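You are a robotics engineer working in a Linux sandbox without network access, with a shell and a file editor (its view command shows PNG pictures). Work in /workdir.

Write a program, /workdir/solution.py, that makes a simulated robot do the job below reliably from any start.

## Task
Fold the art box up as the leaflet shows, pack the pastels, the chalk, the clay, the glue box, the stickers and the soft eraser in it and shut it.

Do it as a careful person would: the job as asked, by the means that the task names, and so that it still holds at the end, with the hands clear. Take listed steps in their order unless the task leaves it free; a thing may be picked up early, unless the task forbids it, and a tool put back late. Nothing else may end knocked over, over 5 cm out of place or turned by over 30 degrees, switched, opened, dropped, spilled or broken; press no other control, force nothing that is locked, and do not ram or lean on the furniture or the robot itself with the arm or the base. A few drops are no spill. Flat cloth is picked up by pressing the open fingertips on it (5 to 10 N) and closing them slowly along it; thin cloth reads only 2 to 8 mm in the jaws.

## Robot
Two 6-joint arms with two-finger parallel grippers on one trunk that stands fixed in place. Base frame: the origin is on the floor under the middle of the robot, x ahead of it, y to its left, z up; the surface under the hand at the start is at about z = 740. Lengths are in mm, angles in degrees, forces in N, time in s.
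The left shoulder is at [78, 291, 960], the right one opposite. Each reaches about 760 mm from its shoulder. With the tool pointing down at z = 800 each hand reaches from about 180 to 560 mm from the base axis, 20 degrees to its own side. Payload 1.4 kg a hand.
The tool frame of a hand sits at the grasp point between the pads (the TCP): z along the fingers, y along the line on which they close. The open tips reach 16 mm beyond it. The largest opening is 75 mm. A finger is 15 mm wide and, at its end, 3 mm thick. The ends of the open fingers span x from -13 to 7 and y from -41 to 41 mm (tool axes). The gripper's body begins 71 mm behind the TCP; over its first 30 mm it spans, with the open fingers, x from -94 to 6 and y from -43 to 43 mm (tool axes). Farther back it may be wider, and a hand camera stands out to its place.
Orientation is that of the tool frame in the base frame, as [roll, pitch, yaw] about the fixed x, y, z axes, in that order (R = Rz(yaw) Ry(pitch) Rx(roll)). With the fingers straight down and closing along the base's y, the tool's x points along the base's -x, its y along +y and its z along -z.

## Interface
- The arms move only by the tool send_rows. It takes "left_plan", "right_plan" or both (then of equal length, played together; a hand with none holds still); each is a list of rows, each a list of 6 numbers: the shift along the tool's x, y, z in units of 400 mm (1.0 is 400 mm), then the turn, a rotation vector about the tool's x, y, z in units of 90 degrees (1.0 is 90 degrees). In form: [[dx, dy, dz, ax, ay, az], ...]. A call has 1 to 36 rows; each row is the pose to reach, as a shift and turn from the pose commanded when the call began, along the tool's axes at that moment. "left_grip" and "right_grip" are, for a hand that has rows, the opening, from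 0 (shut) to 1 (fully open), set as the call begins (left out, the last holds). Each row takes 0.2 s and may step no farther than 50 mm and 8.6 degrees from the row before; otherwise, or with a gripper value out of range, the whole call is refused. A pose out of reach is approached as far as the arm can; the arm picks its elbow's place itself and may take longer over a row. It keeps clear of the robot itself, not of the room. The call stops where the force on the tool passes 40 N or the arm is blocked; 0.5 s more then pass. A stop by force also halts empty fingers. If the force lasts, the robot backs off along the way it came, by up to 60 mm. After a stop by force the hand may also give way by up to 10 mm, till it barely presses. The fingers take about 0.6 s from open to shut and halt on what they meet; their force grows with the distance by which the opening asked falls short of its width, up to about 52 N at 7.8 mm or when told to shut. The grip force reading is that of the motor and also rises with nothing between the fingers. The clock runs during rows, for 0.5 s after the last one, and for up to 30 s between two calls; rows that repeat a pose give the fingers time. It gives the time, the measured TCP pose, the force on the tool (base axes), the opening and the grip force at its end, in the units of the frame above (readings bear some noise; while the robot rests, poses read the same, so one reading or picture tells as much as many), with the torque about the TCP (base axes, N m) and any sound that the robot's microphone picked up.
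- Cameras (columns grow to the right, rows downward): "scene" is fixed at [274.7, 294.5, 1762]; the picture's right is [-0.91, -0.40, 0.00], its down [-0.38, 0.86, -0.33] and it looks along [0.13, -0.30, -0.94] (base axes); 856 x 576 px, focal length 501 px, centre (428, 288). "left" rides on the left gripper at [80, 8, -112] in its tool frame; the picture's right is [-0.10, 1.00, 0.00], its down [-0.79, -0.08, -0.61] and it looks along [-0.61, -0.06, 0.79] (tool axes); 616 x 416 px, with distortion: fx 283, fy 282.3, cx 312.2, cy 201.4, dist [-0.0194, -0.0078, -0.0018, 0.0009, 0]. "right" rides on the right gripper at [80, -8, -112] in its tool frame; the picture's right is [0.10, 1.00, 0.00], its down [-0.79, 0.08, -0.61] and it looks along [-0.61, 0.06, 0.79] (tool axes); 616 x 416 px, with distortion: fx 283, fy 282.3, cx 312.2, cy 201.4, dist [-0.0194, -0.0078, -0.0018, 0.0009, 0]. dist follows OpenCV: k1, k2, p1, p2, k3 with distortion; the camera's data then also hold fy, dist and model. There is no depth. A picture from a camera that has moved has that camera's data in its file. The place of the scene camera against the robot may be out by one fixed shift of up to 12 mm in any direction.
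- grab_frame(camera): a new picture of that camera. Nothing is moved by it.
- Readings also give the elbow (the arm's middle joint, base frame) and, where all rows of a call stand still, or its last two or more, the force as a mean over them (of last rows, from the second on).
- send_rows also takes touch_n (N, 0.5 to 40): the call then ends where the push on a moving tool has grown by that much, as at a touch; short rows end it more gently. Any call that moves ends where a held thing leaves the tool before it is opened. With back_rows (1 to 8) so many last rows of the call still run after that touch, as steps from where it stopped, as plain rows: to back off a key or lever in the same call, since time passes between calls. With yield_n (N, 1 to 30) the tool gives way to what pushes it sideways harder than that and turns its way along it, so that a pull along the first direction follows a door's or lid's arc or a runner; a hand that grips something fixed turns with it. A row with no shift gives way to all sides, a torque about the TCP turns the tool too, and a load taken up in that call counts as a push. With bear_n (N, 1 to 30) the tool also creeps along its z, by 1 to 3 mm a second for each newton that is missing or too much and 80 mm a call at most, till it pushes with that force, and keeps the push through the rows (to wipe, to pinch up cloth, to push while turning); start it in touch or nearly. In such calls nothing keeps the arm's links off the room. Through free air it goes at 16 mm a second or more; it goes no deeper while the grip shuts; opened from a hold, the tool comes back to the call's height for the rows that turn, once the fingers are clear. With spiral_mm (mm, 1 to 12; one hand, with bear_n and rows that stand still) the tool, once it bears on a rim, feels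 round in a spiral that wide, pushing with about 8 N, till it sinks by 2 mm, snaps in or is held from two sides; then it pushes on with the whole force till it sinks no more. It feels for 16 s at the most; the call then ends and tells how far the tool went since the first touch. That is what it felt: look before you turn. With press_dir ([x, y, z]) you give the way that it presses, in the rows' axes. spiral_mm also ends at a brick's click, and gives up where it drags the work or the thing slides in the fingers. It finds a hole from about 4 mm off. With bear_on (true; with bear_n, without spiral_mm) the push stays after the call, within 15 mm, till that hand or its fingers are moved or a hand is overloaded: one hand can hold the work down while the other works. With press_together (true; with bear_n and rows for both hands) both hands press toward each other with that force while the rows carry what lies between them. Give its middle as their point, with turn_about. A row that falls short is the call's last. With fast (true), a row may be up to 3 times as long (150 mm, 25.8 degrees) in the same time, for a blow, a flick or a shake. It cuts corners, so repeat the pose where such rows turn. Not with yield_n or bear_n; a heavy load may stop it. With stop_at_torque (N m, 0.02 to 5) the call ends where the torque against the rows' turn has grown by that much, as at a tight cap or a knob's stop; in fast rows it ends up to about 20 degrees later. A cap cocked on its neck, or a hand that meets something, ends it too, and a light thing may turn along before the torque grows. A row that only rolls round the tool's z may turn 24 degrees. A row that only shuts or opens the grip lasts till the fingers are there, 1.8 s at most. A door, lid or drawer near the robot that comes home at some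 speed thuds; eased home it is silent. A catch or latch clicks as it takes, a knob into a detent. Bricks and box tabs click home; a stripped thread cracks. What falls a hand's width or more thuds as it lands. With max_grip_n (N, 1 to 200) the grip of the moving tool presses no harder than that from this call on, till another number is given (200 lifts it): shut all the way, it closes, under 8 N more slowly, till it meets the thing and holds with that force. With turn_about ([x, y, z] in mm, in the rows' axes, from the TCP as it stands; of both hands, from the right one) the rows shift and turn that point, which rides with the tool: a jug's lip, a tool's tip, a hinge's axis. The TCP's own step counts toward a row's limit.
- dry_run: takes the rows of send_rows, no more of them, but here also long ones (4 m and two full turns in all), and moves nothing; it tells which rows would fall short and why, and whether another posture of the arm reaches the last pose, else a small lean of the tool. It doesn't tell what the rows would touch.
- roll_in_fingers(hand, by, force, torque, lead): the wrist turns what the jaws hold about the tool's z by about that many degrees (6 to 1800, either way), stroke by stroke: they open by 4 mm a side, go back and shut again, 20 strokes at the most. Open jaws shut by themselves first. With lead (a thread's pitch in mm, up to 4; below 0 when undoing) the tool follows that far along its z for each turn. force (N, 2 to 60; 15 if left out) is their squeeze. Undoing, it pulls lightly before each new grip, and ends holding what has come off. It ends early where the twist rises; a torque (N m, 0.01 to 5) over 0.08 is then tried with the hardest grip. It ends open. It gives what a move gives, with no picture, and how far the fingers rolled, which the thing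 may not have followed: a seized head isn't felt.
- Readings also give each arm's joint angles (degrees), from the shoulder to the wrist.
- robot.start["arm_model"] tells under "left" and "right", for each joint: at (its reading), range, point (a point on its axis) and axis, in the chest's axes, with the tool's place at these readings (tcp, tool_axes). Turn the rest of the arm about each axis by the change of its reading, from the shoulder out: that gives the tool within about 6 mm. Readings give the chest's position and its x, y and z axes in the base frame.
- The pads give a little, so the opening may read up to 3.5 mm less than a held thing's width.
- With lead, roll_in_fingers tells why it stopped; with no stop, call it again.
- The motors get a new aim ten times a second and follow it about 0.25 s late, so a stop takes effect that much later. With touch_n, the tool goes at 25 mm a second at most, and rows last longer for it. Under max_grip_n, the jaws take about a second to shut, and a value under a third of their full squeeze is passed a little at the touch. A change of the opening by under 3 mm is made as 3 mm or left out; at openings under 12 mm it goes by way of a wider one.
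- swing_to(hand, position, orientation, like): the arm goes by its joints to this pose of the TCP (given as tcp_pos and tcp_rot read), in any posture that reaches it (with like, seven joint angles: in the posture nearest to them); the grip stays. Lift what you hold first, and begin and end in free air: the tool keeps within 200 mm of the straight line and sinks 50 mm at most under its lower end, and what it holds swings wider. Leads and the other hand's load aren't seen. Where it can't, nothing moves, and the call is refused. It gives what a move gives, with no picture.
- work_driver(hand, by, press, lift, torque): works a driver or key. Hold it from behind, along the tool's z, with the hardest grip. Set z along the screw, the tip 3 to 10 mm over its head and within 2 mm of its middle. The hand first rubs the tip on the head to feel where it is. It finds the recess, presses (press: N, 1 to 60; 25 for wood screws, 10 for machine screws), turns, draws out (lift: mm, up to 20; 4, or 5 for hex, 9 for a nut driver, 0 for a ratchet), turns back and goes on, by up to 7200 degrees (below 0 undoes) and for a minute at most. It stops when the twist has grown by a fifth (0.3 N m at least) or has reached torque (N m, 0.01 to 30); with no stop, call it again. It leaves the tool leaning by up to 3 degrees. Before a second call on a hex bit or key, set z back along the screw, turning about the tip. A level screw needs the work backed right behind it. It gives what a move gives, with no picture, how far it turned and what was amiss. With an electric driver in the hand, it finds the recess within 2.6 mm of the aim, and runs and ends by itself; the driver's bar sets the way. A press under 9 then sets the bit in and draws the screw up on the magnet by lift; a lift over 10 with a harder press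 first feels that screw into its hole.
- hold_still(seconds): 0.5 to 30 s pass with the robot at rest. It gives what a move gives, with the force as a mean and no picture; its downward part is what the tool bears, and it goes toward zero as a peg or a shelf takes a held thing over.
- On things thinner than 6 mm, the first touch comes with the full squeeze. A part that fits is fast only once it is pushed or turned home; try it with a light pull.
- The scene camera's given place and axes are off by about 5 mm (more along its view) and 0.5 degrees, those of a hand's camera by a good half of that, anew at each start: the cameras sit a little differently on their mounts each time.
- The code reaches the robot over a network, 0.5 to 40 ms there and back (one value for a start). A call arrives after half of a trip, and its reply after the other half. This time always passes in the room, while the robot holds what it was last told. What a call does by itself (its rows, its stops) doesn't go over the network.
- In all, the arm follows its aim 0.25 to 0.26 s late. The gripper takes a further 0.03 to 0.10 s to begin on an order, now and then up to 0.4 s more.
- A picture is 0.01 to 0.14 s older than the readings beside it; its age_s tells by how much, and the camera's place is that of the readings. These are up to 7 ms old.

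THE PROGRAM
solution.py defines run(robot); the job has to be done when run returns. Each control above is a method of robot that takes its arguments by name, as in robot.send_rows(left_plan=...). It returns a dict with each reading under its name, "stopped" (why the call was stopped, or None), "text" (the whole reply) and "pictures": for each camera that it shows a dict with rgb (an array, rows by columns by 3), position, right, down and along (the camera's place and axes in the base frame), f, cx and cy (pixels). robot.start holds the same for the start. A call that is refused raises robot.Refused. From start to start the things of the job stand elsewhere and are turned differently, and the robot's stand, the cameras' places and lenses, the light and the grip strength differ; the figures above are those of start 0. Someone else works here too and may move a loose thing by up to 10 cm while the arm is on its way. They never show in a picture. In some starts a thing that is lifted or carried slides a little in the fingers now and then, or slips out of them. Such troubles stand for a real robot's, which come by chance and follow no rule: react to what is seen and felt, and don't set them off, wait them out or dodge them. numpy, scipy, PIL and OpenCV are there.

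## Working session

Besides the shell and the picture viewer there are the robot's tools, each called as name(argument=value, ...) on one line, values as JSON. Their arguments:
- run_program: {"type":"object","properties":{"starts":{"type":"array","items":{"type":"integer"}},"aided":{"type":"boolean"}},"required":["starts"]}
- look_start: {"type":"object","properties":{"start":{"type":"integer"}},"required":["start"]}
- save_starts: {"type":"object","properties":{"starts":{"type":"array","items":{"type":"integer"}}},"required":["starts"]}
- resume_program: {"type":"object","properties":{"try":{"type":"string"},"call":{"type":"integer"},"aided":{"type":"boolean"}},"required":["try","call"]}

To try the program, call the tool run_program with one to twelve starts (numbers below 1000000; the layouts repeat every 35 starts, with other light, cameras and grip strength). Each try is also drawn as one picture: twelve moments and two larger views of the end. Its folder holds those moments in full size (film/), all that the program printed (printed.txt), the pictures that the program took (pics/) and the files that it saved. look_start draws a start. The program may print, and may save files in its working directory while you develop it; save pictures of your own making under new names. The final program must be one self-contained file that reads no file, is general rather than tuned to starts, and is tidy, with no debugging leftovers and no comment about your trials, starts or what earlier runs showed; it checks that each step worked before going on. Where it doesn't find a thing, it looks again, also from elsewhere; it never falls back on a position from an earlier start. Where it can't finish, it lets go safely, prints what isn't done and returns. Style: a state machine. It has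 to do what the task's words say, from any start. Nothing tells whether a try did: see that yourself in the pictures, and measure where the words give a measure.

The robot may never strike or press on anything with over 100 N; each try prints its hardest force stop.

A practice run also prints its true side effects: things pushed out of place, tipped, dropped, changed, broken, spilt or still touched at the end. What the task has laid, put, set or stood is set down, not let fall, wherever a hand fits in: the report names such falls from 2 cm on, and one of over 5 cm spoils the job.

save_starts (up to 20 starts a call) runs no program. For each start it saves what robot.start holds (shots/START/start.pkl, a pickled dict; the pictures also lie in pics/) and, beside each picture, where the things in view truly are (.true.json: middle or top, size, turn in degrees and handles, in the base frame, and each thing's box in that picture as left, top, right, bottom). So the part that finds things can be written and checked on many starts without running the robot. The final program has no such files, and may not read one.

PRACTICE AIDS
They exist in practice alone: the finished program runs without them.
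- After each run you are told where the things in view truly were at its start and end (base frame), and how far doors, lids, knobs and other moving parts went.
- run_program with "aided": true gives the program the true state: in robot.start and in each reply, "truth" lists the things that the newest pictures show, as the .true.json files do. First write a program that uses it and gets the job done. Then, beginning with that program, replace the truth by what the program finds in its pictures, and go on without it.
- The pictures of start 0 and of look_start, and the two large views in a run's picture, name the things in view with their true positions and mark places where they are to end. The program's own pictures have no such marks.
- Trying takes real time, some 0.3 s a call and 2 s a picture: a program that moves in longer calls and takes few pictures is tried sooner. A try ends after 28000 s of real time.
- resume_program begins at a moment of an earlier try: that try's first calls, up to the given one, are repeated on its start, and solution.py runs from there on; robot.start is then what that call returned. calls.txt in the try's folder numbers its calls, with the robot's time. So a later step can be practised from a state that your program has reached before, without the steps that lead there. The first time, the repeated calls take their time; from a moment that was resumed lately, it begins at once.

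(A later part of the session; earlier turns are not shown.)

```bash
cd /workdir && cat src/f_body.py src/c_box.py
```

```text
# ---------------------------------------------------------------- moving the arms

class Trouble(Exception):
    """A step cannot be done as things stand."""


class NoWay(Trouble):
    """An arm cannot get where it should; it has run into nothing."""


class Step(namedtuple('Step', 'pose force point', defaults=((0, 0, 0), TIP))):
    """A pose of the tool, and the force with which a point of the tool is to push there."""

    def moved(self, T):
        return Step(T @ self.pose, T[:3, :3] @ np.asarray(self.force, float), self.point)


def steps(path, T=np.eye(4)):
    """A pose, a step or a list of them as a list of steps, moved by T."""
    path = path if isinstance(path, list) else [path]
    return [(step if isinstance(step, Step) else Step(step)).moved(T) for step in path]


class Arm:
    """An arm's readings, and its kinematics both as read (plain) and as calibrated (kin)."""
    adrift = True  # whether the commanded pose is known only roughly
    holding = False  # whether the jaws are shut on something
    load = None  # the thing that it carries

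    def __init__(self, side, mirror=1):
        self.side, self.mirror = side, mirror
        self.plain, self.kin = Kinematics(side), Kinematics(side, 0 * ARM_DOUBT)
        self.name = side if mirror == 1 else {'left': 'right', 'right': 'left'}[side]
        self.camera = Camera(self.name, self)
        self.command = self.goal = None

    def read(self, reply):
        self.q = np.array(reply[self.name + '_joint angles'], float)[JOINTS]
        turn = Rotation.from_euler('xyz', reply[self.name + '_tcp_rot'], degrees=True).as_matrix()
        self.reported = self.reflect(pose(reply[self.name + '_tcp_pos'], turn))
        self.force = np.multiply(reply[self.name + '_wrist_force'], [1, self.mirror, 1])
        self.opening = reply[self.name + '_grip_width']
        if self.command is None:
            self.command = self.goal = self.reported

    def reflect(self, T):
        """Turns a pose as the robot has it into the one that the program has, or back."""
        return T * np.outer([1, self.mirror, 1, 1], [1, self.mirror, 1, 1])

    @property
    def pose(self):
        """Where the tool really is."""
        return self.kin.forward(self.q) @ inv(self.plain.forward(self.q)) @ self.reported

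    def solve(self, poses):
        return self.kin.inverse(poses)

    def trunk_room(self, q):
        centres, radii = self.kin.balls(q, self.opening)
        return clear_of_trunk(centres[..., :-1, :], radii[:-1]).min(-1)

    def posture(self, T):
        """The joint angles for a pose that the arm is about to go to."""
        q, slack = self.solve(T)
        if slack < -2 or self.trunk_room(q) < min(self.trunk_room(self.q) - 1, 0):
            raise NoWay(f'a pose is out of reach of the {self.name} arm')
        return q

    def pushing(self, q, force, point=TIP):
        """The joint angles to command: beyond the wanted ones by as much as the soft joints give under a force."""
        T, points, axes = self.kin.chain(q)
        levers = (T[..., :3, :3] @ np.asarray(point, float) + T[..., :3, 3])[..., None, :] - points
        torques = np.cross(axes, levers / 1000) @ np.asarray(force, float)
        return q + np.degrees(torques / STIFFNESS) + torques * FLEX

    def command_for(self, step):
        return self.plain.forward(self.pushing(self.posture(step.pose), step.force, step.point))


class Body:
    """Both arms, and what they have to keep clear of.

    With mirror = -1 the program sees the robot and the room with left and right swapped.
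    """

    def __init__(self, robot):
        self.robot, self.reply = robot, robot.start
        self.reset(1)

    def reset(self, mirror):
        self.left, self.right, self.scene = Arm('left', mirror), Arm('right', mirror), Camera('scene')
        self.mirror, self.box, self.blocks, self.heard = mirror, None, {}, ''
        self.note(self.reply)

    def note(self, reply):
        self.reply = {name: value for name, value in reply.items() if name != 'pictures'}
        for arm in (self.left, self.right):
            arm.read(reply)
        self.heard += ' '.join(line for line in reply.get('text', '').split('\n') if line.startswith('heard'))
        return reply

    def other(self, arm):
        return self.right if arm is self.left else self.left

    def see(self, camera):
        balls = [arm.kin.balls(arm.q, arm.opening) for arm in (self.left, self.right)]
        picture = self.robot.grab_frame(camera=camera.name)['pictures'][camera.name]
        return View(camera, picture if self.mirror == 1 else reflected(picture), [np.concatenate(part) for part in zip(*balls)])

    def anchor(self, arm, command=None):
        """Commands a pose outright, so that rows count from a known one. The pose must be in free air."""
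        command = arm.command if command is None else command
        T = arm.reflect(command)
        turn = Rotation.from_matrix(T[:3, :3]).as_euler('xyz', degrees=True)
        self.note(self.robot.swing_to(hand=arm.name, position=T[:3, 3].tolist(), orientation=turn.tolist()))
        arm.command, arm.adrift = command, False

    def room(self, arm, q, opening, box=None, other=None, touching=(), skip=()):
        """The least room round the arm in each posture.

        The fingers may meet the panels in touching, and with the floor the table; what is in skip does not count.
        """
        centres, radii = arm.kin.balls(q, opening)
        hand = slice(FINGER_BALLS, len(radii) - 12)
        own = np.linalg.norm(centres[..., hand, None, :] - centres[..., None, -3:, :], axis=-1) - radii[hand, None] - radii[-3:] - 5
        centres, radii = centres[..., :-1, :], radii[:-1]
        if arm.load is not None:
            T = arm.kin.forward(q) @ arm.load.pose
            length, width, height = arm.load.size
            spots = np.array([(x * (length - height) / 2, y * (width - height) / 2, 0)
                              for x in (-1, -0.33, 0.33, 1) for y in (-1, 1)])
            held = spots @ np.swapaxes(T[..., :3, :3], -1, -2) + T[..., None, :3, 3]
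            centres, radii = np.concatenate([centres, held], -2), np.r_[radii, np.full(len(spots), height * 0.6)]
        room = clear_of_trunk(centres, radii + 12)
        if 'partner' not in skip:
            partner = self.other(arm)
            others, other_radii = partner.kin.balls(partner.q if other is None else other, partner.opening)
            squares = (centres ** 2).sum(-1)[..., None] + (others ** 2).sum(-1) - 2 * centres @ others.T
            room = np.minimum(room, (np.sqrt(np.maximum(squares, 0)) - 1.25 * other_radii).min(-1) - 1.25 * radii - 4)
        for name, block in self.blocks.items():
            if name not in skip:
                room = np.minimum(room, block.room(centres, radii))
        if (box or self.box) is not None:
            room = np.minimum(room, (box or self.box).room(centres, radii, skip, touching))
        height = (centres[..., 2] - radii - TABLE)[..., FINGER_BALLS * ('floor' in touching):]
        return np.min([room.min(-1), height.min(-1), own.min((-1, -2))], 0)

    def margin(self, arm, poses, opening, box=None, other=None, touching=PANELS, skip=()):
        """For each pose the least of the joints' slack and the room round the arm; below 0 it will not do."""
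        q, margin = arm.solve(np.asarray(poses))
        reached = margin > 0
        if reached.any():
            room = self.room(arm, q[reached], np.broadcast_to(opening, margin.shape)[reached], box, other, touching, skip)
            margin[reached] = np.minimum(margin[reached], room)
        return margin

    def route(self, arm, goal, opening, skip=0):
        """Postures that lead to the goal through free air, and how well they keep clear; skip rules out the first."""
        first, last = arm.plain.inverse(arm.command)[0], arm.posture(goal)
        levers = np.array([8, 8, 6, 4, 3.5, 2.5])  # about how many mm the hand moves for a degree of each joint
        ends = self.room(arm, np.array([first, last]), opening)
        random, count = np.random.default_rng(skip), 160
        spread = np.linspace(0.2, 1, count)[:, None]

        def raised(q, level):
            moves = random.uniform([0, 0, -60], [130, 80, 130], (count, 3)) * spread ** 0.5
            moves[:5] = np.outer(level, [1, 0, 0])
            T = arm.kin.forward(q)
            inward = unit((arm.kin.base - T[:3, 3]) * [1, 1, 0])
            lifted, slack = arm.solve(np.array([up(pose(max(pull, 0) * inward) @ T @ pose([0, 0, -back]), height) for height, back, pull in moves]))
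            return np.where(slack[:, None] > 0, lifted, q)

        starts, stops = raised(first, np.arange(5) * 40), raised(last, np.arange(5) * 40)
        middles = (starts + stops) / 2
        middles[5:] += (spread * random.normal([-4, -5, 0, 0, 0, 0], [18, 14, 18, 20, 20, 20], (count, 6)))[5:]
        routes = np.stack(np.broadcast_arrays(first, starts, np.clip(middles, *(LIMITS + [3, -3]).T), stops, last), 1)
        costs = np.linalg.norm(np.diff(routes, axis=1) * levers, axis=-1).sum(1)
        if arm.load is not None:  # what slips out is to fall a short way, and onto the table
            points = arm.kin.forward(routes)[..., :3, 3]
            costs += 4 * points[..., 2].max(1) + 4 * np.maximum(70 - self.blocks['table'].depth(points), 0).max(1)
        best = None
        for stops in routes[np.argsort(costs)[skip:]]:
            way = np.vstack([np.linspace(a, b, int(np.linalg.norm((a - b) * levers) / 25) + 2)[1:]
                             for a, b in zip(stops, stops[1:]) if np.abs(a - b).max() > 0.01] or [last])
            wanted = np.minimum(ends[0] + 0.1 * np.linalg.norm((way - first) * levers, axis=1),
                                ends[1] + 0.1 * np.linalg.norm((way - last) * levers, axis=1))
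            spare = (self.room(arm, way, opening) - np.minimum(wanted - 3, 20)).min()
            if best is None or spare > best[1]:
                best = way, spare
            if spare >= 0:
                break
        return best

    def travel(self, arm, goal, opening=None):
        """Goes to a pose through free air."""
        for skip in (0, 10, 30):
            way, spare = self.route(arm, goal, max(arm.opening, opening or 0), skip)
            if spare < -22:
                raise NoWay(f'there is no free way for the {arm.name} arm')
            arm.goal, commands = goal, list(arm.plain.forward(way[(len(way) - 1) % 2::2]))
            try:
                self.play({arm: commands}, {} if opening is None else {arm: opening}, 49 if arm.load is None else 26, 8.4)
            except NoWay:
                continue
            if arm.adrift or (gap(arm.command, arm.reported) > [20, 8]).any():
                self.anchor(arm)
            return
        raise NoWay(f'the {arm.name} arm does not get where it should')

    def go(self, paths, openings=(), **options):
        """Moves one arm or both along straight lines through their steps."""
        paths = {arm: steps(path) for arm, path in paths.items()}
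        commands = {arm: [arm.command_for(step) for step in path] for arm, path in paths.items()}
        for arm, path in paths.items():
            arm.goal = path[-1].pose
        self.play(commands, dict(openings), **options)

    def grip(self, arm, opening, wait=3, **options):
        self.play({arm: [arm.command]}, {arm: opening}, wait=wait, **options)

    def play(self, commands, openings, stride=25, turn=8, wait=0, **options):
        """Sends the commanded poses as rows; wait rows more repeat the last."""
        rows = {arm: [arm.command] for arm in commands}
        for k in range(max(map(len, commands.values()))):
            legs = {arm: (rows[arm][-1], path[min(k, len(path) - 1)]) for arm, path in commands.items()}
            count = max(1, math.ceil(max((gap(*leg) / [stride, turn]).max() for leg in legs.values())))
            for arm, leg in legs.items():
                rows[arm] += [blend(*leg, (i + 1) / count) for i in range(count)]
        rows = {arm: path[1:] + path[-1:] * wait for arm, path in rows.items()}
        while any(rows.values()):
            call, done = dict(options), 36
            for arm, path in rows.items():
                shifts = [arm.reflect(inv(arm.command) @ row) for row in path[:done]]
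                call[arm.name + '_plan'] = [np.r_[T[:3, 3] / 400, logr(T[:3, :3]) / (np.pi / 2)].tolist() for T in shifts]
                if arm in openings:
                    call[arm.name + '_grip'] = float(np.clip(openings[arm] / OPEN, 0, 1))
                arm.holding = openings.get(arm, 0) == 0 and (arm.holding or openings.get(arm) == 0) and arm.opening > 0.7
            reply = self.note(self.robot.send_rows(**call))
            stop = reply['stopped'] or ''
            short = re.search(r'out of reach.*\(row (\d+):.*short by ([\d.]+) mm and ([\d.]+)', reply['text'])
            for arm, path in rows.items():
                if stop:
                    arm.command = arm.reported
                elif short:
                    before, row = ([arm.command] + path)[:int(short[1]) + 1][-2:]
                    arm.command = blend(row, before, min((np.float32(short.groups()[1:]) / (gap(before, row) + 1)).max(), 1))
                else:
                    arm.command = path[:done][-1]
                arm.adrift |= bool(stop or short)
            if 'left the tool' in stop and not any(arm.holding and arm.name in stop for arm in rows):
                done = int(re.search(r'row (\d+)', stop + ' row 1')[1])  # the fingers only lost touch with something
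                return self.play({arm: path[min(done, len(path) - 1):] for arm, path in rows.items()}, openings, stride, turn, **options)
            if stop or short:
                raise Trouble(f'an arm was {stop}') if stop else NoWay('a move fell short')
            rows = {arm: path[done:] for arm, path in rows.items()}


# ---------------------------------------------------------------- the box

TABLE, CARD = 740.0, 2.8
Panel = namedtuple('Panel', 'parent hinge heading outline')


def strip(length, width, end_width=None):
    end_width = end_width or width
    return np.array([(0, -width / 2), (length, -end_width / 2), (length, end_width / 2), (0, width / 2)])


def flipped(outline):
    return outline[::-1] * [1, -1]


EAR = np.array([(0, -23.2), (59.9, -23.2), (59.9, 14.5), (39.9, 24.5), (0, 24.5)])
WING = np.array([(0, -75.5), (12.9, -71.8), (27.9, -56.4), (44.6, -26.8), (44.6, 57.8), (0, 75.3)])

# The box's frame lies in the middle of its floor, x across the box and y toward the lid. A panel's frame lies in
# the middle of its crease, u away from the crease, v along it and n toward the inside. Hinge and heading place the
# crease on the parent. The near side is the one toward the robot.
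PANELS = {
    'floor': Panel(None, (0, 0), 0, rectangle(203, 173.2)),
    'far': Panel('floor', (101.5, 0), 0, strip(52.8, 166.4)),
    'near': Panel('floor', (-101.5, 0), 180, strip(52.8, 166.4)),
    'far_front_ear': Panel('far', (26.4, -83.2), -90, EAR),
    'far_back_ear': Panel('far', (26.4, 83.2), 90, flipped(EAR)),
    'near_front_ear': Panel('near', (26.4, 83.2), 90, flipped(EAR)),
    'near_back_ear': Panel('near', (26.4, -83.2), -90, EAR),
    'front': Panel('floor', (0, -86.6), -90, strip(53.1, 203)),
    'top': Panel('front', (53.1, 0), 0, strip(6.8, 198)),
    'inner': Panel('top', (6.8, 0), 0, strip(50.1, 197.2, 191.4)),
    'back': Panel('floor', (0, 86.6), 90, strip(53.1, 203)),
    'lid': Panel('back', (53.1, 0), 0, strip(163.1, 194.2)),
    'flap': Panel('lid', (163.1, 0), 0, strip(45, 184.4, 160.6)),
    'far_wing': Panel('lid', (81.5, -97.1), -90, WING),
    'near_wing': Panel('lid', (81.5, 97.1), 90, flipped(WING)),
}


class Box:
    """Where the box's floor is and how far each crease is folded."""

    def __init__(self, floor, angles=()):
        self.floor = floor
        self.angles = {**dict.fromkeys(list(PANELS)[1:], 0.0), **dict(angles)}
        self.frames = {'floor': floor}

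    def but(self, floor=None, **angles):
        return Box(self.floor if floor is None else floor, {**self.angles, **angles})

    def __getitem__(self, name):
        """The pose of a panel."""
        if name not in self.frames:
            panel = PANELS[name]
            self.frames[name] = self[panel.parent] @ pose([*panel.hinge, 0], Rz(panel.heading) @ Ry(-self.angles[name]))
        return self.frames[name]

    def corners(self, name):
        outline = PANELS[name].outline
        return app(self[name], np.c_[outline, np.zeros(len(outline))])

    def holds(self, block):
        """Whether the middle of a thing is over the floor."""
        return outside(self.corners('floor')[:, :2], block.pose[:3, 3]) < 0

    def room(self, centres, radii, skip=(), touching=()):
        """Each ball's distance from the nearest panel, up to 40 mm; the fingers may meet those in touching."""
        room = np.full(centres.shape[:-1], 40.0)
        radii = np.broadcast_to(radii, room.shape)
        for name, panel in PANELS.items():
            if name not in skip:
                local = app(inv(self[name]), centres)
                low, high = panel.outline.min(0), panel.outline.max(0)
                near = np.linalg.norm(local - np.clip(local, [*low, 0], [*high, 0]), axis=-1) - radii < 40
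                near[..., :FINGER_BALLS] &= name not in touching
                local = local[near]
                distance = np.hypot(np.maximum(outside(panel.outline, local), 0), local[:, 2])
                room[near] = np.minimum(room[near], distance - radii[near] - CARD / 2)
        return room


def on_table(x, y, yaw):
    """The pose of the box's floor lying on the table."""
    return pose([x, y, TABLE + CARD / 2], Rz(yaw))


def pinch(u, v, slant, camera):
    """A grip in a panel's frame: the fingertips at (u, v), the hand leaning from u toward v by slant.

    The hand's camera is on the side of v with camera = 1 and on the other with -1.
    """
    c, s = cos(slant), sin(slant)
    return tip_at([u, v, 0], aim([-c, -s, 0], [-s * camera, c * camera, 0]))
```

```bash
cd /workdir && cat dev/build.py dev/mk2.py dev/usex.sh dev/ed.py; cat dev/all.py | head -80; ls runs/111_start3083/pics | head -100 | tr '\n' ' '
```

```text
"""writes the self-contained program: build.py [path]"""
import glob,re,sys,ast
s=''.join(open(f).read() for f in sorted(glob.glob('/workdir/src/*.py')))
s=''.join(l for l in s.splitlines(True) if not re.match(r'\s*\[?self\.(log|rep|record|found)\(',l))
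import wrapl; s,left=wrapl.wrap_lines(s); print(*left,sep='\n')
ast.parse(s); assert 'self.log' not in s and 'self.rep(' not in s
open(sys.argv[1] if len(sys.argv)>1 else '/workdir/solution.py','w').write(s); print(s.count('\n'),'lines')
"""mk2.py stop [from] [run]: offline reach check from a checkpoint, then write the dev stub"""
import sys,os,glob,pickle,traceback
from harness2 import *
import shots
class Mock:
    Refused=Exception
    def __init__(s): s.start={}; s.t=0; s.w={}
    def swing_to(s,**k): return dict(stopped=None,text='',time_s=s.t)
    def hold_still(s,seconds): s.t+=seconds; return dict(stopped=None,text="",time_s=s.t)
    def send_rows(s,**k):
        r=dict(stopped=None,text='heard: click')
        for n in ('left','right'):
            if n+'_grip' in k: s.w[n]=max(k[n+'_grip']*75,2 if k.get('max_grip_n')!=GRIP_FORCE else 0)
        s.t+=.2*len(k.get('left_plan') or k['right_plan'])+.5; r['time_s']=s.t; return r
class MockJob(DevJob):
    def check_lid(s): return None
    def note(s,r):
        if 'left_tcp_pos' in r: return super().note(r)
        for a in (s.left,s.right): a.q=a.kin.inverse(a.goal)[0]; a.reported=a.plain.forward(a.q); a.opening=s.robot.r.w.get(a.name,a.opening)
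        if getattr(s,'working','')=='lock_front': s.right.opening=9
        s.t=r['time_s']; s.heard+='click'; return r
    def plan_move(s,*a):
        r=super().plan_move(*a); s.width=r and r[1].width; return r
    def grip(s,arm,o,*a,**k):
        super().grip(arm,o,*a,**k)
        if k.get('max_grip_n')==GRIP_FORCE: arm.opening=s.robot.r.w[arm.name]=s.width
        elif o==0 and k: arm.opening=s.robot.r.w[arm.name]=9
def brief(f='log.txt'): return ''.join(l for l in open(f) if not l.startswith('  ') or any(k in l for k in ('CLOSE','route')))
if __name__=='__main__':
    stop=sys.argv[1] if len(sys.argv)>1 and sys.argv[1]!='-' else None
    open('/workdir/solution.py','w').write(f"import sys; sys.path.insert(0,'/workdir/dev')\nfrom harness2 import *\ndef run(robot): launch(robot,{stop!r})\n")
    if len(sys.argv)>2:
        m=Mock(); os.makedirs('/tmp/mock',exist_ok=True); os.chdir('/tmp/mock')
        f=max(glob.glob(f'/workdir/runs/{sys.argv[3] if len(sys.argv)>3 else "*"}/k2_{sys.argv[2]}_*.pkl'),key=os.path.getmtime); ck=pickle.load(open(f,'rb')); os.utime(f)
        print('resume',f.split('/')[3],'call',ck['n']); m.start['time_s']=m.t=ck['d']['t']
        try: launch(m,stop,MockJob); print(brief(),'mock ok')
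        except Exception: print(open('log.txt').read()[-1500:])
printf "import sys; sys.path.insert(0,'/workdir/dev')\nfrom x import run\n" > /workdir/solution.py
cd /workdir/dev && python3 -c "import x"
import re,os
os.chdir('/workdir')
def sub(f,a,b,c=1):
    s=open(f).read(); assert s.count(a)>=1,(f,a); open(f,'w').write(s.replace(a,b) if c==0 else s.replace(a,b,c))
def between(f,a,b,new):
    s=open(f).read(); i=s.index(a); k=s.index(b,i) if b else len(s); open(f,'w').write(s[:i]+new+s[k:])
A,B,C,D,ET,EW,F,H,I,W,K=['src/'+n+'.py' for n in 'a_math b_arm c_box d_view e_track e_where f_body h_moves i_survey j_work k_job'.split()]
"""all.py stop [starts]: mock runs from the fake surveys"""
from mk2 import *
import harness2,multiprocessing,io
import lib; lib.print=lambda *a:None
def one(n):
    harness2.LOG[0]=io.StringIO(); j=MockJob.__new__(MockJob); j.__dict__.update(pickle.load(open(f'/tmp/fake/{n}.pkl','rb'))); j.robot=Count(Mock(),0); j.visits=Counter(); j.draws=Counter(); j.working='survey'; state='plan_work'; t=time.process_time()
    try:
        k=0
        while state and state!=sys.argv[1] and k<55: k+=1; j.visits[state]+=1; j.working=state; log(f'[{state}]'); state=getattr(j,state)()
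    except Trouble as e: log('FAIL',e)
    except Exception: log(traceback.format_exc()[-700:])
    L=[l.strip() for l in harness2.LOG[0].getvalue().split('\n') if l and (not l.startswith('  ') or 'CLOSE' in l and int(l.split()[2])<0 or 'route' in l and int(l.split()[2])<-8)]
    return f'{n} ({time.process_time()-t:.0f}s) '+' '.join(l for l,m in zip(L,L[1:]+['[']) if not(l[0]=='[' and m[0]=='['))
with multiprocessing.Pool(2) as p:
    for r in p.imap(one,[int(a) for a in sys.argv[2:]] or range(35)): print(r,flush=True)
000_left.json 000_left.png 000_right.json 000_right.png 000_scene.json 000_scene.png 006_left.json 006_left.png 007_right.json 007_right.png 008_scene.json 008_scene.png 011_left.json 011_left.png 012_right.json 012_right.png 016_left.json 016_left.png 017_right.json 017_right.png 018_scene.json 018_scene.png 021_left.json 021_left.png 022_right.json 022_right.png 023_scene.json 023_scene.png 026_left.json 026_left.png 027_right.json 027_right.png 028_scene.json 028_scene.png 031_right.json 031_right.png 033_right.json 033_right.png 036_right.json 036_right.png 039_right.json 039_right.png 041_right.json 041_right.png 045_left.json 045_left.png 048_left.json 048_left.png 051_left.json 051_left.png 053_left.json 053_left.png 056_left.json 056_left.png 063_left.json 063_left.png 064_scene.json 064_scene.png 078_left.json 078_left.png 079_scene.json 079_scene.png 081_scene.json 081_scene.png 082_left.json 082_left.png 083_right.json 083_right.png 097_scene.json 097_scene.png 098_left.json 098_left.png 099_right.json 099_right.png 102_scene.json 102_scene.png 103_left.json 103_left.png 104_right.json 104_right.png 117_scene.json 117_scene.png 118_left.json 118_left.png 119_right.json 119_right.png 122_scene.json 122_scene.png 123_left.json 123_left.png 124_right.json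 124_right.png 151_scene.json 151_scene.png 152_left.json 152_left.png 153_right.json 153_right.png 165_scene.json 165_scene.png 
```

```bash
cd /workdir && cat src/i_survey.py; cat dev/harness2.py; cat dev/x.py | head -60
```

```text
# ---------------------------------------------------------------- looking round

# where the left hand stands to look round (x, y, heading, pitch); the right one stands opposite, but not as far out
STATIONS = ((330, 230, -55, 5), (350, 300, -5, 15), (340, 310, 40, 5), (260, 470, 15, 0), (320, 310, -10, -15))
MORE_STATIONS = ((430, 330, 25, 10), (440, 200, -20, 5), (280, 320, 70, -10), (400, 330, -40, -10))


class Lost(Trouble):
    """The pictures do not show the box near where it was."""


class Lookout(Body):
    """Finds the box, the things and the table, and keeps track of them."""
    table = None
    strays = frozenset()  # the things that have been noticed to lie elsewhere than they did

    def rest(self, arm):
        """Takes an arm out of the way, to its own side."""
        if gap(arm.goal, REST[arm.side]).max() > 1:
            self.travel(arm, REST[arm.side])

    def look_round(self, stations):
        """Pictures of the whole table, from both hands and from the scene camera."""
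        views = []
        for x, y, heading, pitch in stations:
            for arm in (self.left, self.right):
                out, turn = (y, heading) if arm.name == 'left' or y < 400 else (330, 0)
                station = pose([x, -out * arm.kin.sign, 965], hand_down(-turn * arm.kin.sign, pitch))
                if self.margin(arm, [station], OPEN)[0] > 0:
                    with contextlib.suppress(NoWay):
                        self.travel(arm, station, OPEN)
            views += [self.see(self.left.camera), self.see(self.right.camera)]
            views += [self.see(self.scene)] if abs(heading) > 5 else []
        return views

    def look_at_blank(self, arm, count=5):
        """Pictures of the blank's corners from postures that differ as much as they can."""
        random = np.random.default_rng(0)
        corners = [app(self.box.floor, [x, y, 0]) for x in (-110, 110) for y in (-120, 120)]
        poses = np.array([tip_at(corners[k % 4], hand_down(*random.uniform([-100, -30, -30], [100, 30, 30])),
                                 (-20, 0, random.uniform(130, 220))) for k in range(600)])
        poses = poses[self.margin(arm, poses, OPEN, touching=()) > 20]
        postures, chosen = arm.solve(poses)[0], []
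        spacing = np.linalg.norm(postures - postures.mean(0), axis=1)
        for _ in range(min(count, len(poses))):
            chosen.append(spacing.argmax())
            spacing = np.linalg.norm(postures[:, None] - postures[chosen], axis=-1).min(1)
        views = []
        while chosen:
            chosen.sort(key=lambda k: -np.linalg.norm(postures[k] - arm.q))
            self.travel(arm, poses[chosen.pop()])
            views.append(self.see(arm.camera))
        self.rest(arm)
        return views

    def look(self, doubt=ON_TABLE, earlier=(), **ranges):
        """Brings the box up to date from all three cameras; if its edges are not where they were, it is sought anew."""
        before = self.box
        if doubt is not IN_HAND:
            self.box = self.box.but(on_table(*self.box.floor[:2, 3], yaw_of(self.box.floor)))
        self.views = [self.see(camera) for camera in (self.scene, self.left.camera, self.right.camera)] + list(earlier)
        box = track(self.box, self.views, ranges, doubt).box
        share = borne_out(box, self.views)
        if share < 0.55 and doubt is not IN_HAND:
            self.log('  lost', round(share, 2))
            for view in self.views:
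                view.pose = view.expected()
            other = track(locate(self.box, self.views), self.views, ranges, 2.5 * ON_TABLE).box
            box = other if borne_out(other, self.views) > share + 0.1 else box
            if borne_out(box, self.views) < 0.35:
                raise Lost('the box is not where it was')
        self.box = box
        self.blocks.update({name: Block(box.floor @ inv(before.floor) @ block.pose, block.size)
                            for name, block in self.blocks.items() if name in THINGS and before.holds(block)})
        self.notice_moves(self.views)

    def notice_moves(self, views):
        """Finds again the things on the table that some pictures show to have moved; tells whether there are any."""
        moved = {}
        for name, before in self.blocks.items():
            if name in THINGS and not self.box.holds(before) and has_left(name, before, views):
                block = find_thing(name, self.table.crop(views, self.box), self.box, self.things(but=name), cells_near(before, 130))
                if block and block.size == before.size and gap(block.pose, before.pose)[0] > 20:
                    moved[name] = block
                    self.log('  moved', name, before.pose[:2, 3].round(), block.pose[:2, 3].round())
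        self.blocks.update(moved)
        self.strays = self.strays.union(moved)
        return bool(moved)

    def seek_box(self):
        """Looks all round for a box that has strayed far."""
        self.box = locate(self.box, self.look_round(STATIONS), 3)
        for arm in (self.left, self.right):
            self.rest(arm)

    def vantage(self, arm, middle, sights, shun, roam=0):
        """A pose, unlike those of the views in shun, from which the hand's camera best sees something round a point.

        For a view, sights gives each part's points that are in sight and how many it has in all.
        """
        random = np.random.default_rng(len(shun))
        poses = np.array([tip_at(middle, hand_down(*random.uniform([-130, -25, -25], [130, 30, 25])),
                                 random.uniform([-20, -40, 90], [30, 40, 210])) for _ in range(300)])
        poses[:, :2, 3] += random.uniform(-roam, roam, (len(poses), 2))
        poses = poses[self.margin(arm, poses, OPEN, touching=()) > 15][:60]
        partner, view = self.other(arm), copy.copy(arm.camera.latest)
        centres, radii = partner.kin.balls(partner.q, partner.opening)

        def worth(T):
            view.pose, shares = T @ arm.camera.seat, []
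            for points, count in sights(view):
                rays, balls = points - view.pose[:3, 3], centres - view.pose[:3, 3]
                along = np.clip(rays @ balls.T / (rays ** 2).sum(1, keepdims=True), 0, 1)
                shares.append(np.sqrt((np.linalg.norm(along[..., None] * rays[:, None] - balls, axis=-1) > radii + 12).all(1).sum() / count))
            alike = sum(np.exp(-np.linalg.norm(view.pose[:3, 3] - other.pose[:3, 3]) / 80) for other in shun)
            return np.mean(shares) + min(shares) - alike - gap(T, arm.pose) @ [0.0005, 0.002]

        return max(poses, key=worth, default=arm.pose)

    def face_panels(self, arm, ranges, shun=()):
        """Takes a hand to where its camera sees some panels wherever they are in their ranges."""
        states = [self.box] + [self.box.but(**{name: ends[k] for name, ends in ranges.items()}) for k in (0, 1)]

        def sights(view):
            return [(edges.points[edges.panel == k], (RIM_PANEL == k).sum()) for box in states
                    for edges in [visible_edges(box, view, np.isin(NAMES, list(ranges)))] for k in map(NAMES.index, ranges)]

        self.travel(arm, self.vantage(arm, np.mean([box.corners(name).mean(0) for box in states for name in ranges], 0), sights, shun), OPEN)

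    def face_thing(self, arm, name, block, shun=()):
        """Takes a hand to where its camera sees a thing and the room round it."""
        points = np.vstack([Block(block.pose, np.add(block.size, [more, more, 0])).corners() for more in (0, 12, 24)])

        def sights(view):
            sight = in_sight(view, block.pose[:3, 3], self.box, self.things(but=name))
            return [(points[sample(sight, view.project(points)[None])[0] > 0.5], len(points))]

        self.travel(arm, self.vantage(arm, block.pose[:3, 3], sights, shun), OPEN)

    def look_at_gap(self, views):
        """Pictures of the part of the table within reach that the views show least of."""
        points = np.dstack([GRID, np.full(GRID.shape[:2], TABLE + 10)])
        arms = self.left, self.right
        wanted = (self.table.top() & ~footprint(self.box) & (TRUNK.room(points + [0, 0, 100], 0) > 0)
                  & (np.minimum(*(stretch(arm, points) for arm in arms)) < 320))
        wanted = wanted / (1 + from_above(self.table.crop(views, self.box), [1] * len(views))[1]) ** 2
        middle = points.reshape(-1, 3)[cv2.GaussianBlur(wanted, (0, 0), 25 / CELL).argmax()]
        spots = points[(wanted > wanted.max() / 3) & (np.linalg.norm(points - middle, axis=-1) < 120)][::5]
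        arm = min(arms, key=lambda arm: np.linalg.norm(middle - arm.kin.base))

        def sights(view):
            open_to_view = TRUNK.room(np.linspace(spots, view.pose[:3, 3], 12), 5).min(0) > 0
            return [(spots[open_to_view & (sample(view.free, view.project(spots)[None])[0] > 0.5)], len(spots))]

        found = []
        with contextlib.suppress(NoWay):
            for _ in range(2 * bool(len(spots))):
                self.travel(arm, self.vantage(arm, middle, sights, found + views[-2:], 150), OPEN)
                found.append(self.see(arm.camera))
        return found

    def inspect(self, arm, doubt=ON_TABLE, **ranges):
        """Measures some creases with the help of a free hand, from one place after another till they are seen well."""
        earlier, expected = [], self.box.angles
        for _ in range(3):
            self.box = self.box.but(**expected)
            self.face_panels(arm, ranges, earlier)
            self.look(doubt, earlier, **ranges)
            earlier.append(arm.camera.latest)
            evidence = [support(self.box, self.views, np.isin(NAMES, name)) for name in ranges]
            self.log('  evidence', np.round(evidence).tolist())
            if all(found > max(0.5 * count, 8) for found, count in evidence):
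                return

    def things(self, but=None):
        return [block for name, block in self.blocks.items() if name in THINGS and name != but]

    def find_near(self, name, before, views, looks):
        """A thing that is near where it was, from these pictures and at least so many looks of the nearer hand."""
        near, arm = cells_near(before, 160), min((self.left, self.right), key=lambda arm: gap(arm.pose, before.pose)[0])
        for look in range(4):
            if look:
                with contextlib.suppress(NoWay):
                    self.face_thing(arm, name, before, [view for view in views if view.camera is arm.camera])
                views += [self.see(arm.camera), self.see(self.scene)]
            if views and look >= looks:
                block = find_thing(name, self.table.crop(views, self.box), self.box, self.things(but=name), near, before.pose[2, 3] - TABLE)
                if block and (lies_flat(block, self.things(but=name)) or look > 1):
                    return block
        return None

    def check_spots(self, name, views, where):
        """A thing from close looks at the spots that have its colour in some views; None if it is at none of them."""
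        spots = colour_spots(views, [coloured(view, name) for view in views], where, 10)[:2]
        return next(filter(None, (self.find_near(name, Block(pose(point), THINGS[name].size), [], 1) for point, _ in spots)), None)

    def search(self, names, views, rounds, where):
        """Finds these things in the cells where, looking from more places while one is missing; gives those that stay so."""
        missing, rounds = list(names), [*rounds, None, None]
        while missing and rounds:
            stations = rounds.pop(0)
            views += self.look_at_gap(views) if stations is None else self.look_round(stations)
            cropped = self.table.crop(views, self.box)
            for name in list(missing):
                block = find_thing(name, cropped, self.box, self.things(but=name), where)
                if not block and not rounds:
                    block = self.check_spots(name, cropped, where)
                if block:
                    self.blocks[name] = block
                    missing.remove(name)
        for arm in (self.left, self.right):
            self.rest(arm)
        return missing

    def find_again(self, name, views=(), looks=0):
        """Brings a thing up to date: from close by if it is near where it was, else by looking all round."""
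        views = list(views)
        block = self.find_near(name, self.blocks[name], views, looks) if name in self.blocks else None
        if block:
            self.blocks[name] = block
        elif self.search([name], views, (STATIONS, MORE_STATIONS), self.table.top()):
            if name in self.blocks and not self.box.holds(self.blocks[name]):
                del self.blocks[name]
            raise Trouble(f'the {name} is not to be seen')
        self.found(name, views, self.blocks[name])

    def survey(self):
        for arm in (self.left, self.right):
            self.anchor(arm)
        views = self.look_round(STATIONS)
        self.record(views)
        blank = find_blank(views)
        if blank is None:
            views += self.look_round(MORE_STATIONS)
            blank = find_blank(views)
        if blank is None:
            raise Trouble('the flat box is not to be seen')
        if blank.floor[1, 1] < 0 and self.mirror == 1:
            self.reset(-1)
            return 'survey'
        self.box = blank
        self.table = self.blocks['table'] = Table(views, blank, [])
        views += self.look_at_blank(self.right) + self.look_at_blank(self.left)
        self.box = calibrate(blank, views, 2)[0]
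        self.record(views)
        self.search(THINGS, views, ((), MORE_STATIONS), self.table.top() & ~footprint(self.box))
        self.table = self.blocks['table'] = Table(views, self.box, self.things())
        self.record(views)
        return 'plan_work'
"""development only: truth-based look, checkpoints, snapshots"""
from lib import *
import re,glob,os,json,traceback
CAL25={'left':[0.24,0.26,0.29,-0.64,1.06,-2.56],'right':[0.29,-0.18,0.8,-1.46,0.75,2.89]}
LOG=[None]
def log(*a):
    if LOG[0] is None: LOG[0]=open('log.txt','w')
    print(*a,file=LOG[0],flush=True)
NAME={'art box':'floor','art box left side':'near','art box right side':'far','art box left front ear':'near_front_ear','art box right front ear':'far_front_ear',
'art box left back ear':'near_back_ear','art box right back ear':'far_back_ear','art box front wall':'front','art box wall top':'top','art box inner wall':'inner','art box back wall':'back',
'art box lid':'lid','art box lid flap':'flap','art box left lid wing':'near_wing','art box right lid wing':'far_wing'}
SHORT={n:''.join(w[0] for w in n.split('_')) if '_' in n else n for n in PANELS}
class Count:
    def __init__(s,r,n): s.r=r; s.n=n; s.last=n; s.start=r.start; s.Refused=r.Refused
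    def __getattr__(s,k):
        f=getattr(s.r,k)
        def g(**a):
            o=f(**a); s.n+=1
            if k!='grab_frame': s.last=s.n
            return o
        return g
def floor_from(T,prev):
    b=T.get('art box')
    if not b: return prev
    B=on_table(*b['centre'][:2],b['yaw']); P=[((0,0),b['centre'][:2])]
    if b['tilt']>2: return None
    for n,t in T.items():
        k=NAME.get(n)
        if k in('near','far','front','back'): P.append((PANELS[k].hinge,t['pivot'][:2]))
        if k=='lid' and 'art box back wall' in T: P.append(((0,86.6+53.1*cos(T['art box back wall']['now'])),t['pivot'][:2]))
        if k=='flap' and 'art box back wall' in T and 'art box lid' in T:
            a=T['art box back wall']['now']; P.append(((0,86.6+53.1*cos(a)+163.1*cos(a+T['art box lid']['now'])),t['pivot'][:2]))
    if len(P)<3: return B
    a=np.array([complex(*p[0]) for p in P]); c=np.array([complex(*p[1]) for p in P]); z=np.sum((c-c.mean())*np.conj(a-a.mean())); z/=abs(z); o=c.mean()-z*a.mean()
    return on_table(o.real,o.imag,np.degrees(np.angle(z)))
def mirror_truth(T,m):
    if m==1 or not T: return T or []
    out=[]
    for t in T:
        t=dict(t); t['name']=t['name'].replace('left','@').replace('right','left').replace('@','right')
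        for k in ('centre','pivot'):
            if k in t: t[k]=[t[k][0],-t[k][1],t[k][2]]
        if 'yaw' in t: t['yaw']=wrap(180-t['yaw'])
        out.append(t)
    return out
class Dev:
    log=staticmethod(log); mock=False
    def note(s,r):
        super().note(r); s.t=r['time_s']
        extra=[l for l in r.get('text','').split('\n') if l and not re.match(r'(left|right)_[a-z_ ]+: |chest|time_s|head pan|stops so far|(left|right) joints allow',l)]
        if extra: log('   >>',extra)
        return r
    def go(s,paths,openings=(),**k):
        for a,p in paths.items():
            m=s.margin(a,[x.pose for x in steps(p)],dict(openings).get(a,a.opening),skip=PANELS).min()
            if m<3-6*(a.load is not None): log('  CLOSE',a.side,round(m),app(inv(s.box.floor)@steps(p)[-1].pose,TIP))
        return super().go(paths,openings,**k)
    def play(s,commands,*a,**k):
        super().play(commands,*a,**k)
        for arm in commands:
            g=gap(arm.command,arm.reported)
            if not s.mock and g[0]>15 and not s.touching(arm): log('  OFF',arm.side,g,'call',s.robot.n,arm.q,arm.plain.inverse(arm.command)[0])
    def touching(s,arm): return gap(arm.goal,arm.pose)[0]<12
    def route(s,a,*k):
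        r=super().route(a,*k)
        if r[1]<0: log('  route',a.side,round(r[1]))
        if a.load is not None:
            P=a.kin.forward(r[0])[:,:3,3]; d=s.table.depth(P); log('CARRY depth',round(d[0]),round(d.min()),round(d[-1]),'top',round(P[:,2].max()-TABLE))
        return r
    def snap(s,tag,views=None,note=''):
        if s.mock: return
        views=views or [s.see(c) for c in (s.scene,s.left.camera,s.right.camera)]
        seen={t['name']:t for v in views for t in v.raw['truth']}; ims=[]
        for v in views:
            im=np.ascontiguousarray(v.raw['pic']['rgb'][:,:,::-1]); px=visible_edges(s.box,v).pixels if note else np.zeros((0,2))
            if not v.camera.arm:
                p=app(s.box.floor,[0,50,30]); u=v.project(p); k=v.focal[0]/np.linalg.norm(p-v.pose[:3,3])*1.0
                im=cv2.warpAffine(im,np.array([[1/k,0,308-u[0]/k],[0,1/k,208-u[1]/k]]),(616,416),flags=cv2.INTER_CUBIC); px=(px-u)/k+[308,208]
            for p in px: cv2.circle(im,tuple((p*16).astype(int)),14,(0,0,255),-1,cv2.LINE_AA,4)
            ims.append(im)
        im=np.hstack(ims); cv2.putText(im,f'{s.n} {tag}',(5,25),0,.8,(0,0,255),2); cv2.imwrite(f'snap_{s.n:02d}.png',im)
        ang={NAME[n]:t['now'] for n,t in seen.items() if 'now' in t and n in NAME}; b=seen.get('art box'); Bt=floor_from(seen,None)
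        if note: pickle.dump(dict(raw=[v.raw for v in views],before=s.before,box=s.box,cal={c.name:(c.mount,c.wood,c.arm and c.arm.kin.errors) for c in (s.scene,s.left.camera,s.right.camera)}),open(f'snap_{s.n:02d}.pkl','wb'))
        e='' if Bt is None else untwist(inv(s.shift@Bt)@s.box.floor)[[0,1,5]]
        log('SNAP',s.n,tag,note,s.box.floor[:2,3].round(),round(yaw_of(s.box.floor)),'err',e,'tilt',b and b['tilt'],' '.join(f"{SHORT[n]}={v:.0f}"+(f"/{ang[n]:.0f}" if n in ang and abs(ang[n]-v)>2.5 else '' if n in ang else '?') for n,v in s.box.angles.items() if n in tag.split() or abs(ang.get(n,v)-v)>2.5)); s.n+=1
    def look(s,*a,**k):
        if s.mock: return
        s.before=(s.box,a,k); super().look(*a,**k); s.snap(' '.join(k) or 'look',s.views,f'{borne_out(s.box,s.views):.2f}')
    def inspect(s,arm,*a,**k):
        if s.mock: return s.face_panels(arm,k)
        return super().inspect(arm,*a,**k)
    def hover(s,arm,T,o):
        if s.mock: s.see=lambda c:None
        return super().hover(arm,T,o)
    def notice_moves(s,views): return False if s.mock else super().notice_moves(views)
    def find_again(s,name,views=(),looks=0):
        if s.mock: return looks and s.face_thing(min((s.left,s.right),key=lambda a:gap(a.pose,s.blocks[name].pose)[0]),name,s.blocks[name])
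        super().find_again(name,views,looks)
    def found(s,name,views,b):
        t={t['name']:t for v in views for t in v.raw['truth']}.get(name)
        pickle.dump(dict(raw=[v.raw for v in views],poses=[v.pose for v in views],wood=[v.camera.wood for v in views],name=name,box=s.box,blocks=s.things(name),before=s.blocks.get(name),shift=s.shift),open(f'thing_{s.robot.n:03d}.pkl','wb'))
        if t and b: log('  found',name,b.pose[:3,3],'err',b.pose[:3,3]-app(s.shift,t['centre']),round(wrap(yaw_of(b.pose)-t['yaw'],90 if name=='stickers' else 180)),b.size,'tilt',t.get('tilt'),'views',len(views))
    def rep(s,tag,a,off=TIP):
        T=a.pose; B=s.box.floor; log(f'  {tag}: {a.side[0]} tip',app(inv(B)@T,off),'err',B[:3,:3].T@(app(T,off)-app(a.goal,off)),np.degrees(B[:3,:3].T@logr(T[:3,:3]@a.goal[:3,:3].T)),'F',B[:3,:3].T@a.force,'w',a.opening)
    def see(s,cam):
        balls=[a.kin.balls(a.q,a.opening) for a in (s.left,s.right)]; balls=[np.concatenate(p) for p in zip(*balls)]
        g=s.robot.grab_frame(camera=cam.name); p=g['pictures'][cam.name]; p=p if s.mirror==1 else reflected(p); v=View(cam,p,balls)
        v.raw=dict(cam=cam.arm.side if cam.arm else 'scene',pic=p,balls=balls,q=v.q,truth=mirror_truth(g.get('truth'),s.mirror),mirror=s.mirror,arms={a.side:(a.q,a.reported,a.command,a.opening) for a in (s.left,s.right)}); return v
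    def recover(s):
        if s.mock: raise RuntimeError('recover')
        return super().recover()
    def record(s,views): pickle.dump([v.raw for v in views],open('views.pkl','wb'))
    def survey(s):
        r=super().survey()
        if r!='survey':
            import shots; n=int(os.getcwd().split('start')[-1]); T={t['name']:t for t in mirror_truth(list(shots.truth(n%35).values()),s.mirror)}; b=T['art box']; s.shift=s.box.floor@inv(floor_from(T,None))
            log('blank',s.box.floor[:2,3],round(yaw_of(s.box.floor),1),'err',s.box.floor[:2,3]-b['centre'][:2],round(wrap(yaw_of(s.box.floor)-b['yaw']),1),'offsets',s.left.kin.errors,s.right.kin.errors)
            log('things',[(k[:4],(*(s.blocks[k].pose[:2,3]-T[k]['centre'][:2]).round().astype(int).tolist(),round(wrap(yaw_of(s.blocks[k].pose)-T[k]['yaw'],90 if k=='stickers' else 180)),s.blocks[k].size[2]) if k in s.blocks and k in T else k in s.blocks) for k in THINGS])
            log('table',s.table.pose[:2,3],round(yaw_of(s.table.pose),1),s.table.walls)
        return r
class DevJob(Dev,Job): pass
View.__getstate__=lambda v:{k:x for k,x in v.__dict__.items() if k not in('blue','hue','card','blank','raw')}
def launch(robot,stop=None,cls=DevJob):
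    t=robot.start.get('time_s',0); ck=None; mock=type(robot).__name__=='Mock'
    if t>0:
        best=min(glob.glob('/workdir/runs/*/k2_*.pkl'),key=lambda f:(round(abs(float(f.split('_')[-1][:-4])-t),1),-os.path.getmtime(f)))
        ck=pickle.load(open(best,'rb')); log('resume',best,t)
        if abs(ck['d']['t']-t)>0.15: return log('NO MATCHING CHECKPOINT')
    if ck is None:
        j=cls(Count(robot,0)); state=getattr(j,'first','survey')
    else:
        j=cls.__new__(cls); j.__dict__.update(visits=Counter(),working='survey',draws=Counter()); j.__dict__.update(ck['d']); j.robot=Count(robot,ck['n']); state=ck['state']
        if j.table is not None and j.table.clearance.shape!=GRID.shape[:2]: j.table.clearance=np.pad(j.table.clearance,((GRID.shape[0]-len(j.table.clearance),0),(0,0)),'edge')
    j.n=0; j.mock=mock; robot_job[0]=j
    def shout(*a):
        import sys
        e=sys.exc_info()[1]; log('PRINT',*a)
        if e is not None and not isinstance(e,Trouble) and type(e).__name__!='Refused':
            if mock: raise e
            log('PRINT CRASH',traceback.format_exc())
    import lib; lib.print=shout
    try:
        while state and state!=stop:
            t0=time.process_time()
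            state=j.step(state) if state in STATES else getattr(j,state)()
            if not mock: pickle.dump(dict(d={k:v for k,v in j.__dict__.items() if k not in('robot','views','see')},n=j.robot.last,state=state),open(f'k2_{state}_{j.t:.2f}.pkl','wb'))
            log(f'== {state} at call {j.robot.last}, {j.t:.0f} s, cpu {time.process_time()-t0:.1f}')
            if j.visits['recover']>MAXREC: break
    except Exception:
        log(''.join(traceback.format_exc().splitlines(True)[3:]))
        if mock: raise
MAXREC=5
robot_job=[None]
def _copy(v):
    o=View.__new__(View); o.__dict__.update(v.__dict__); return o
View.__copy__=_copy
View.__setstate__=lambda v,d:v.__dict__.update({'unhidden':d.get('free'),**d})
from harness2 import *
class X(DevJob):
    tests=0
    def lower_lid(self):
        self.tests+=1
        if self.tests==1:
            self.rest(self.left); self.release_front()
            flat=self.box.but(back=0)
            spot=app(flat['lid'],[70,0,CARD/2]); top=app(self.box['lid'],[70,0,CARD/2])
            options=[pokes(self.left,[spot],*st)[0] for st in STANCES]
            T=max(options,key=lambda T:min(self.margin(self.left,[up(T,90),up(T,130)],0).min(),self.left.solve(T)[1],10))
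            self.travel(self.left,up(T,130),0)
            self.go({self.left:[up(T,60),T,Step(T,10*DOWN)]},stride=6,wait=30)
            self.go({self.left:[T,up(T,130)]},stride=6)
        if self.tests==2:
            self.box=self.box.but(back=90,lid=90)
            return 'check_lid'
        return super().lower_lid()
def run(robot): launch(robot,None,X)
```

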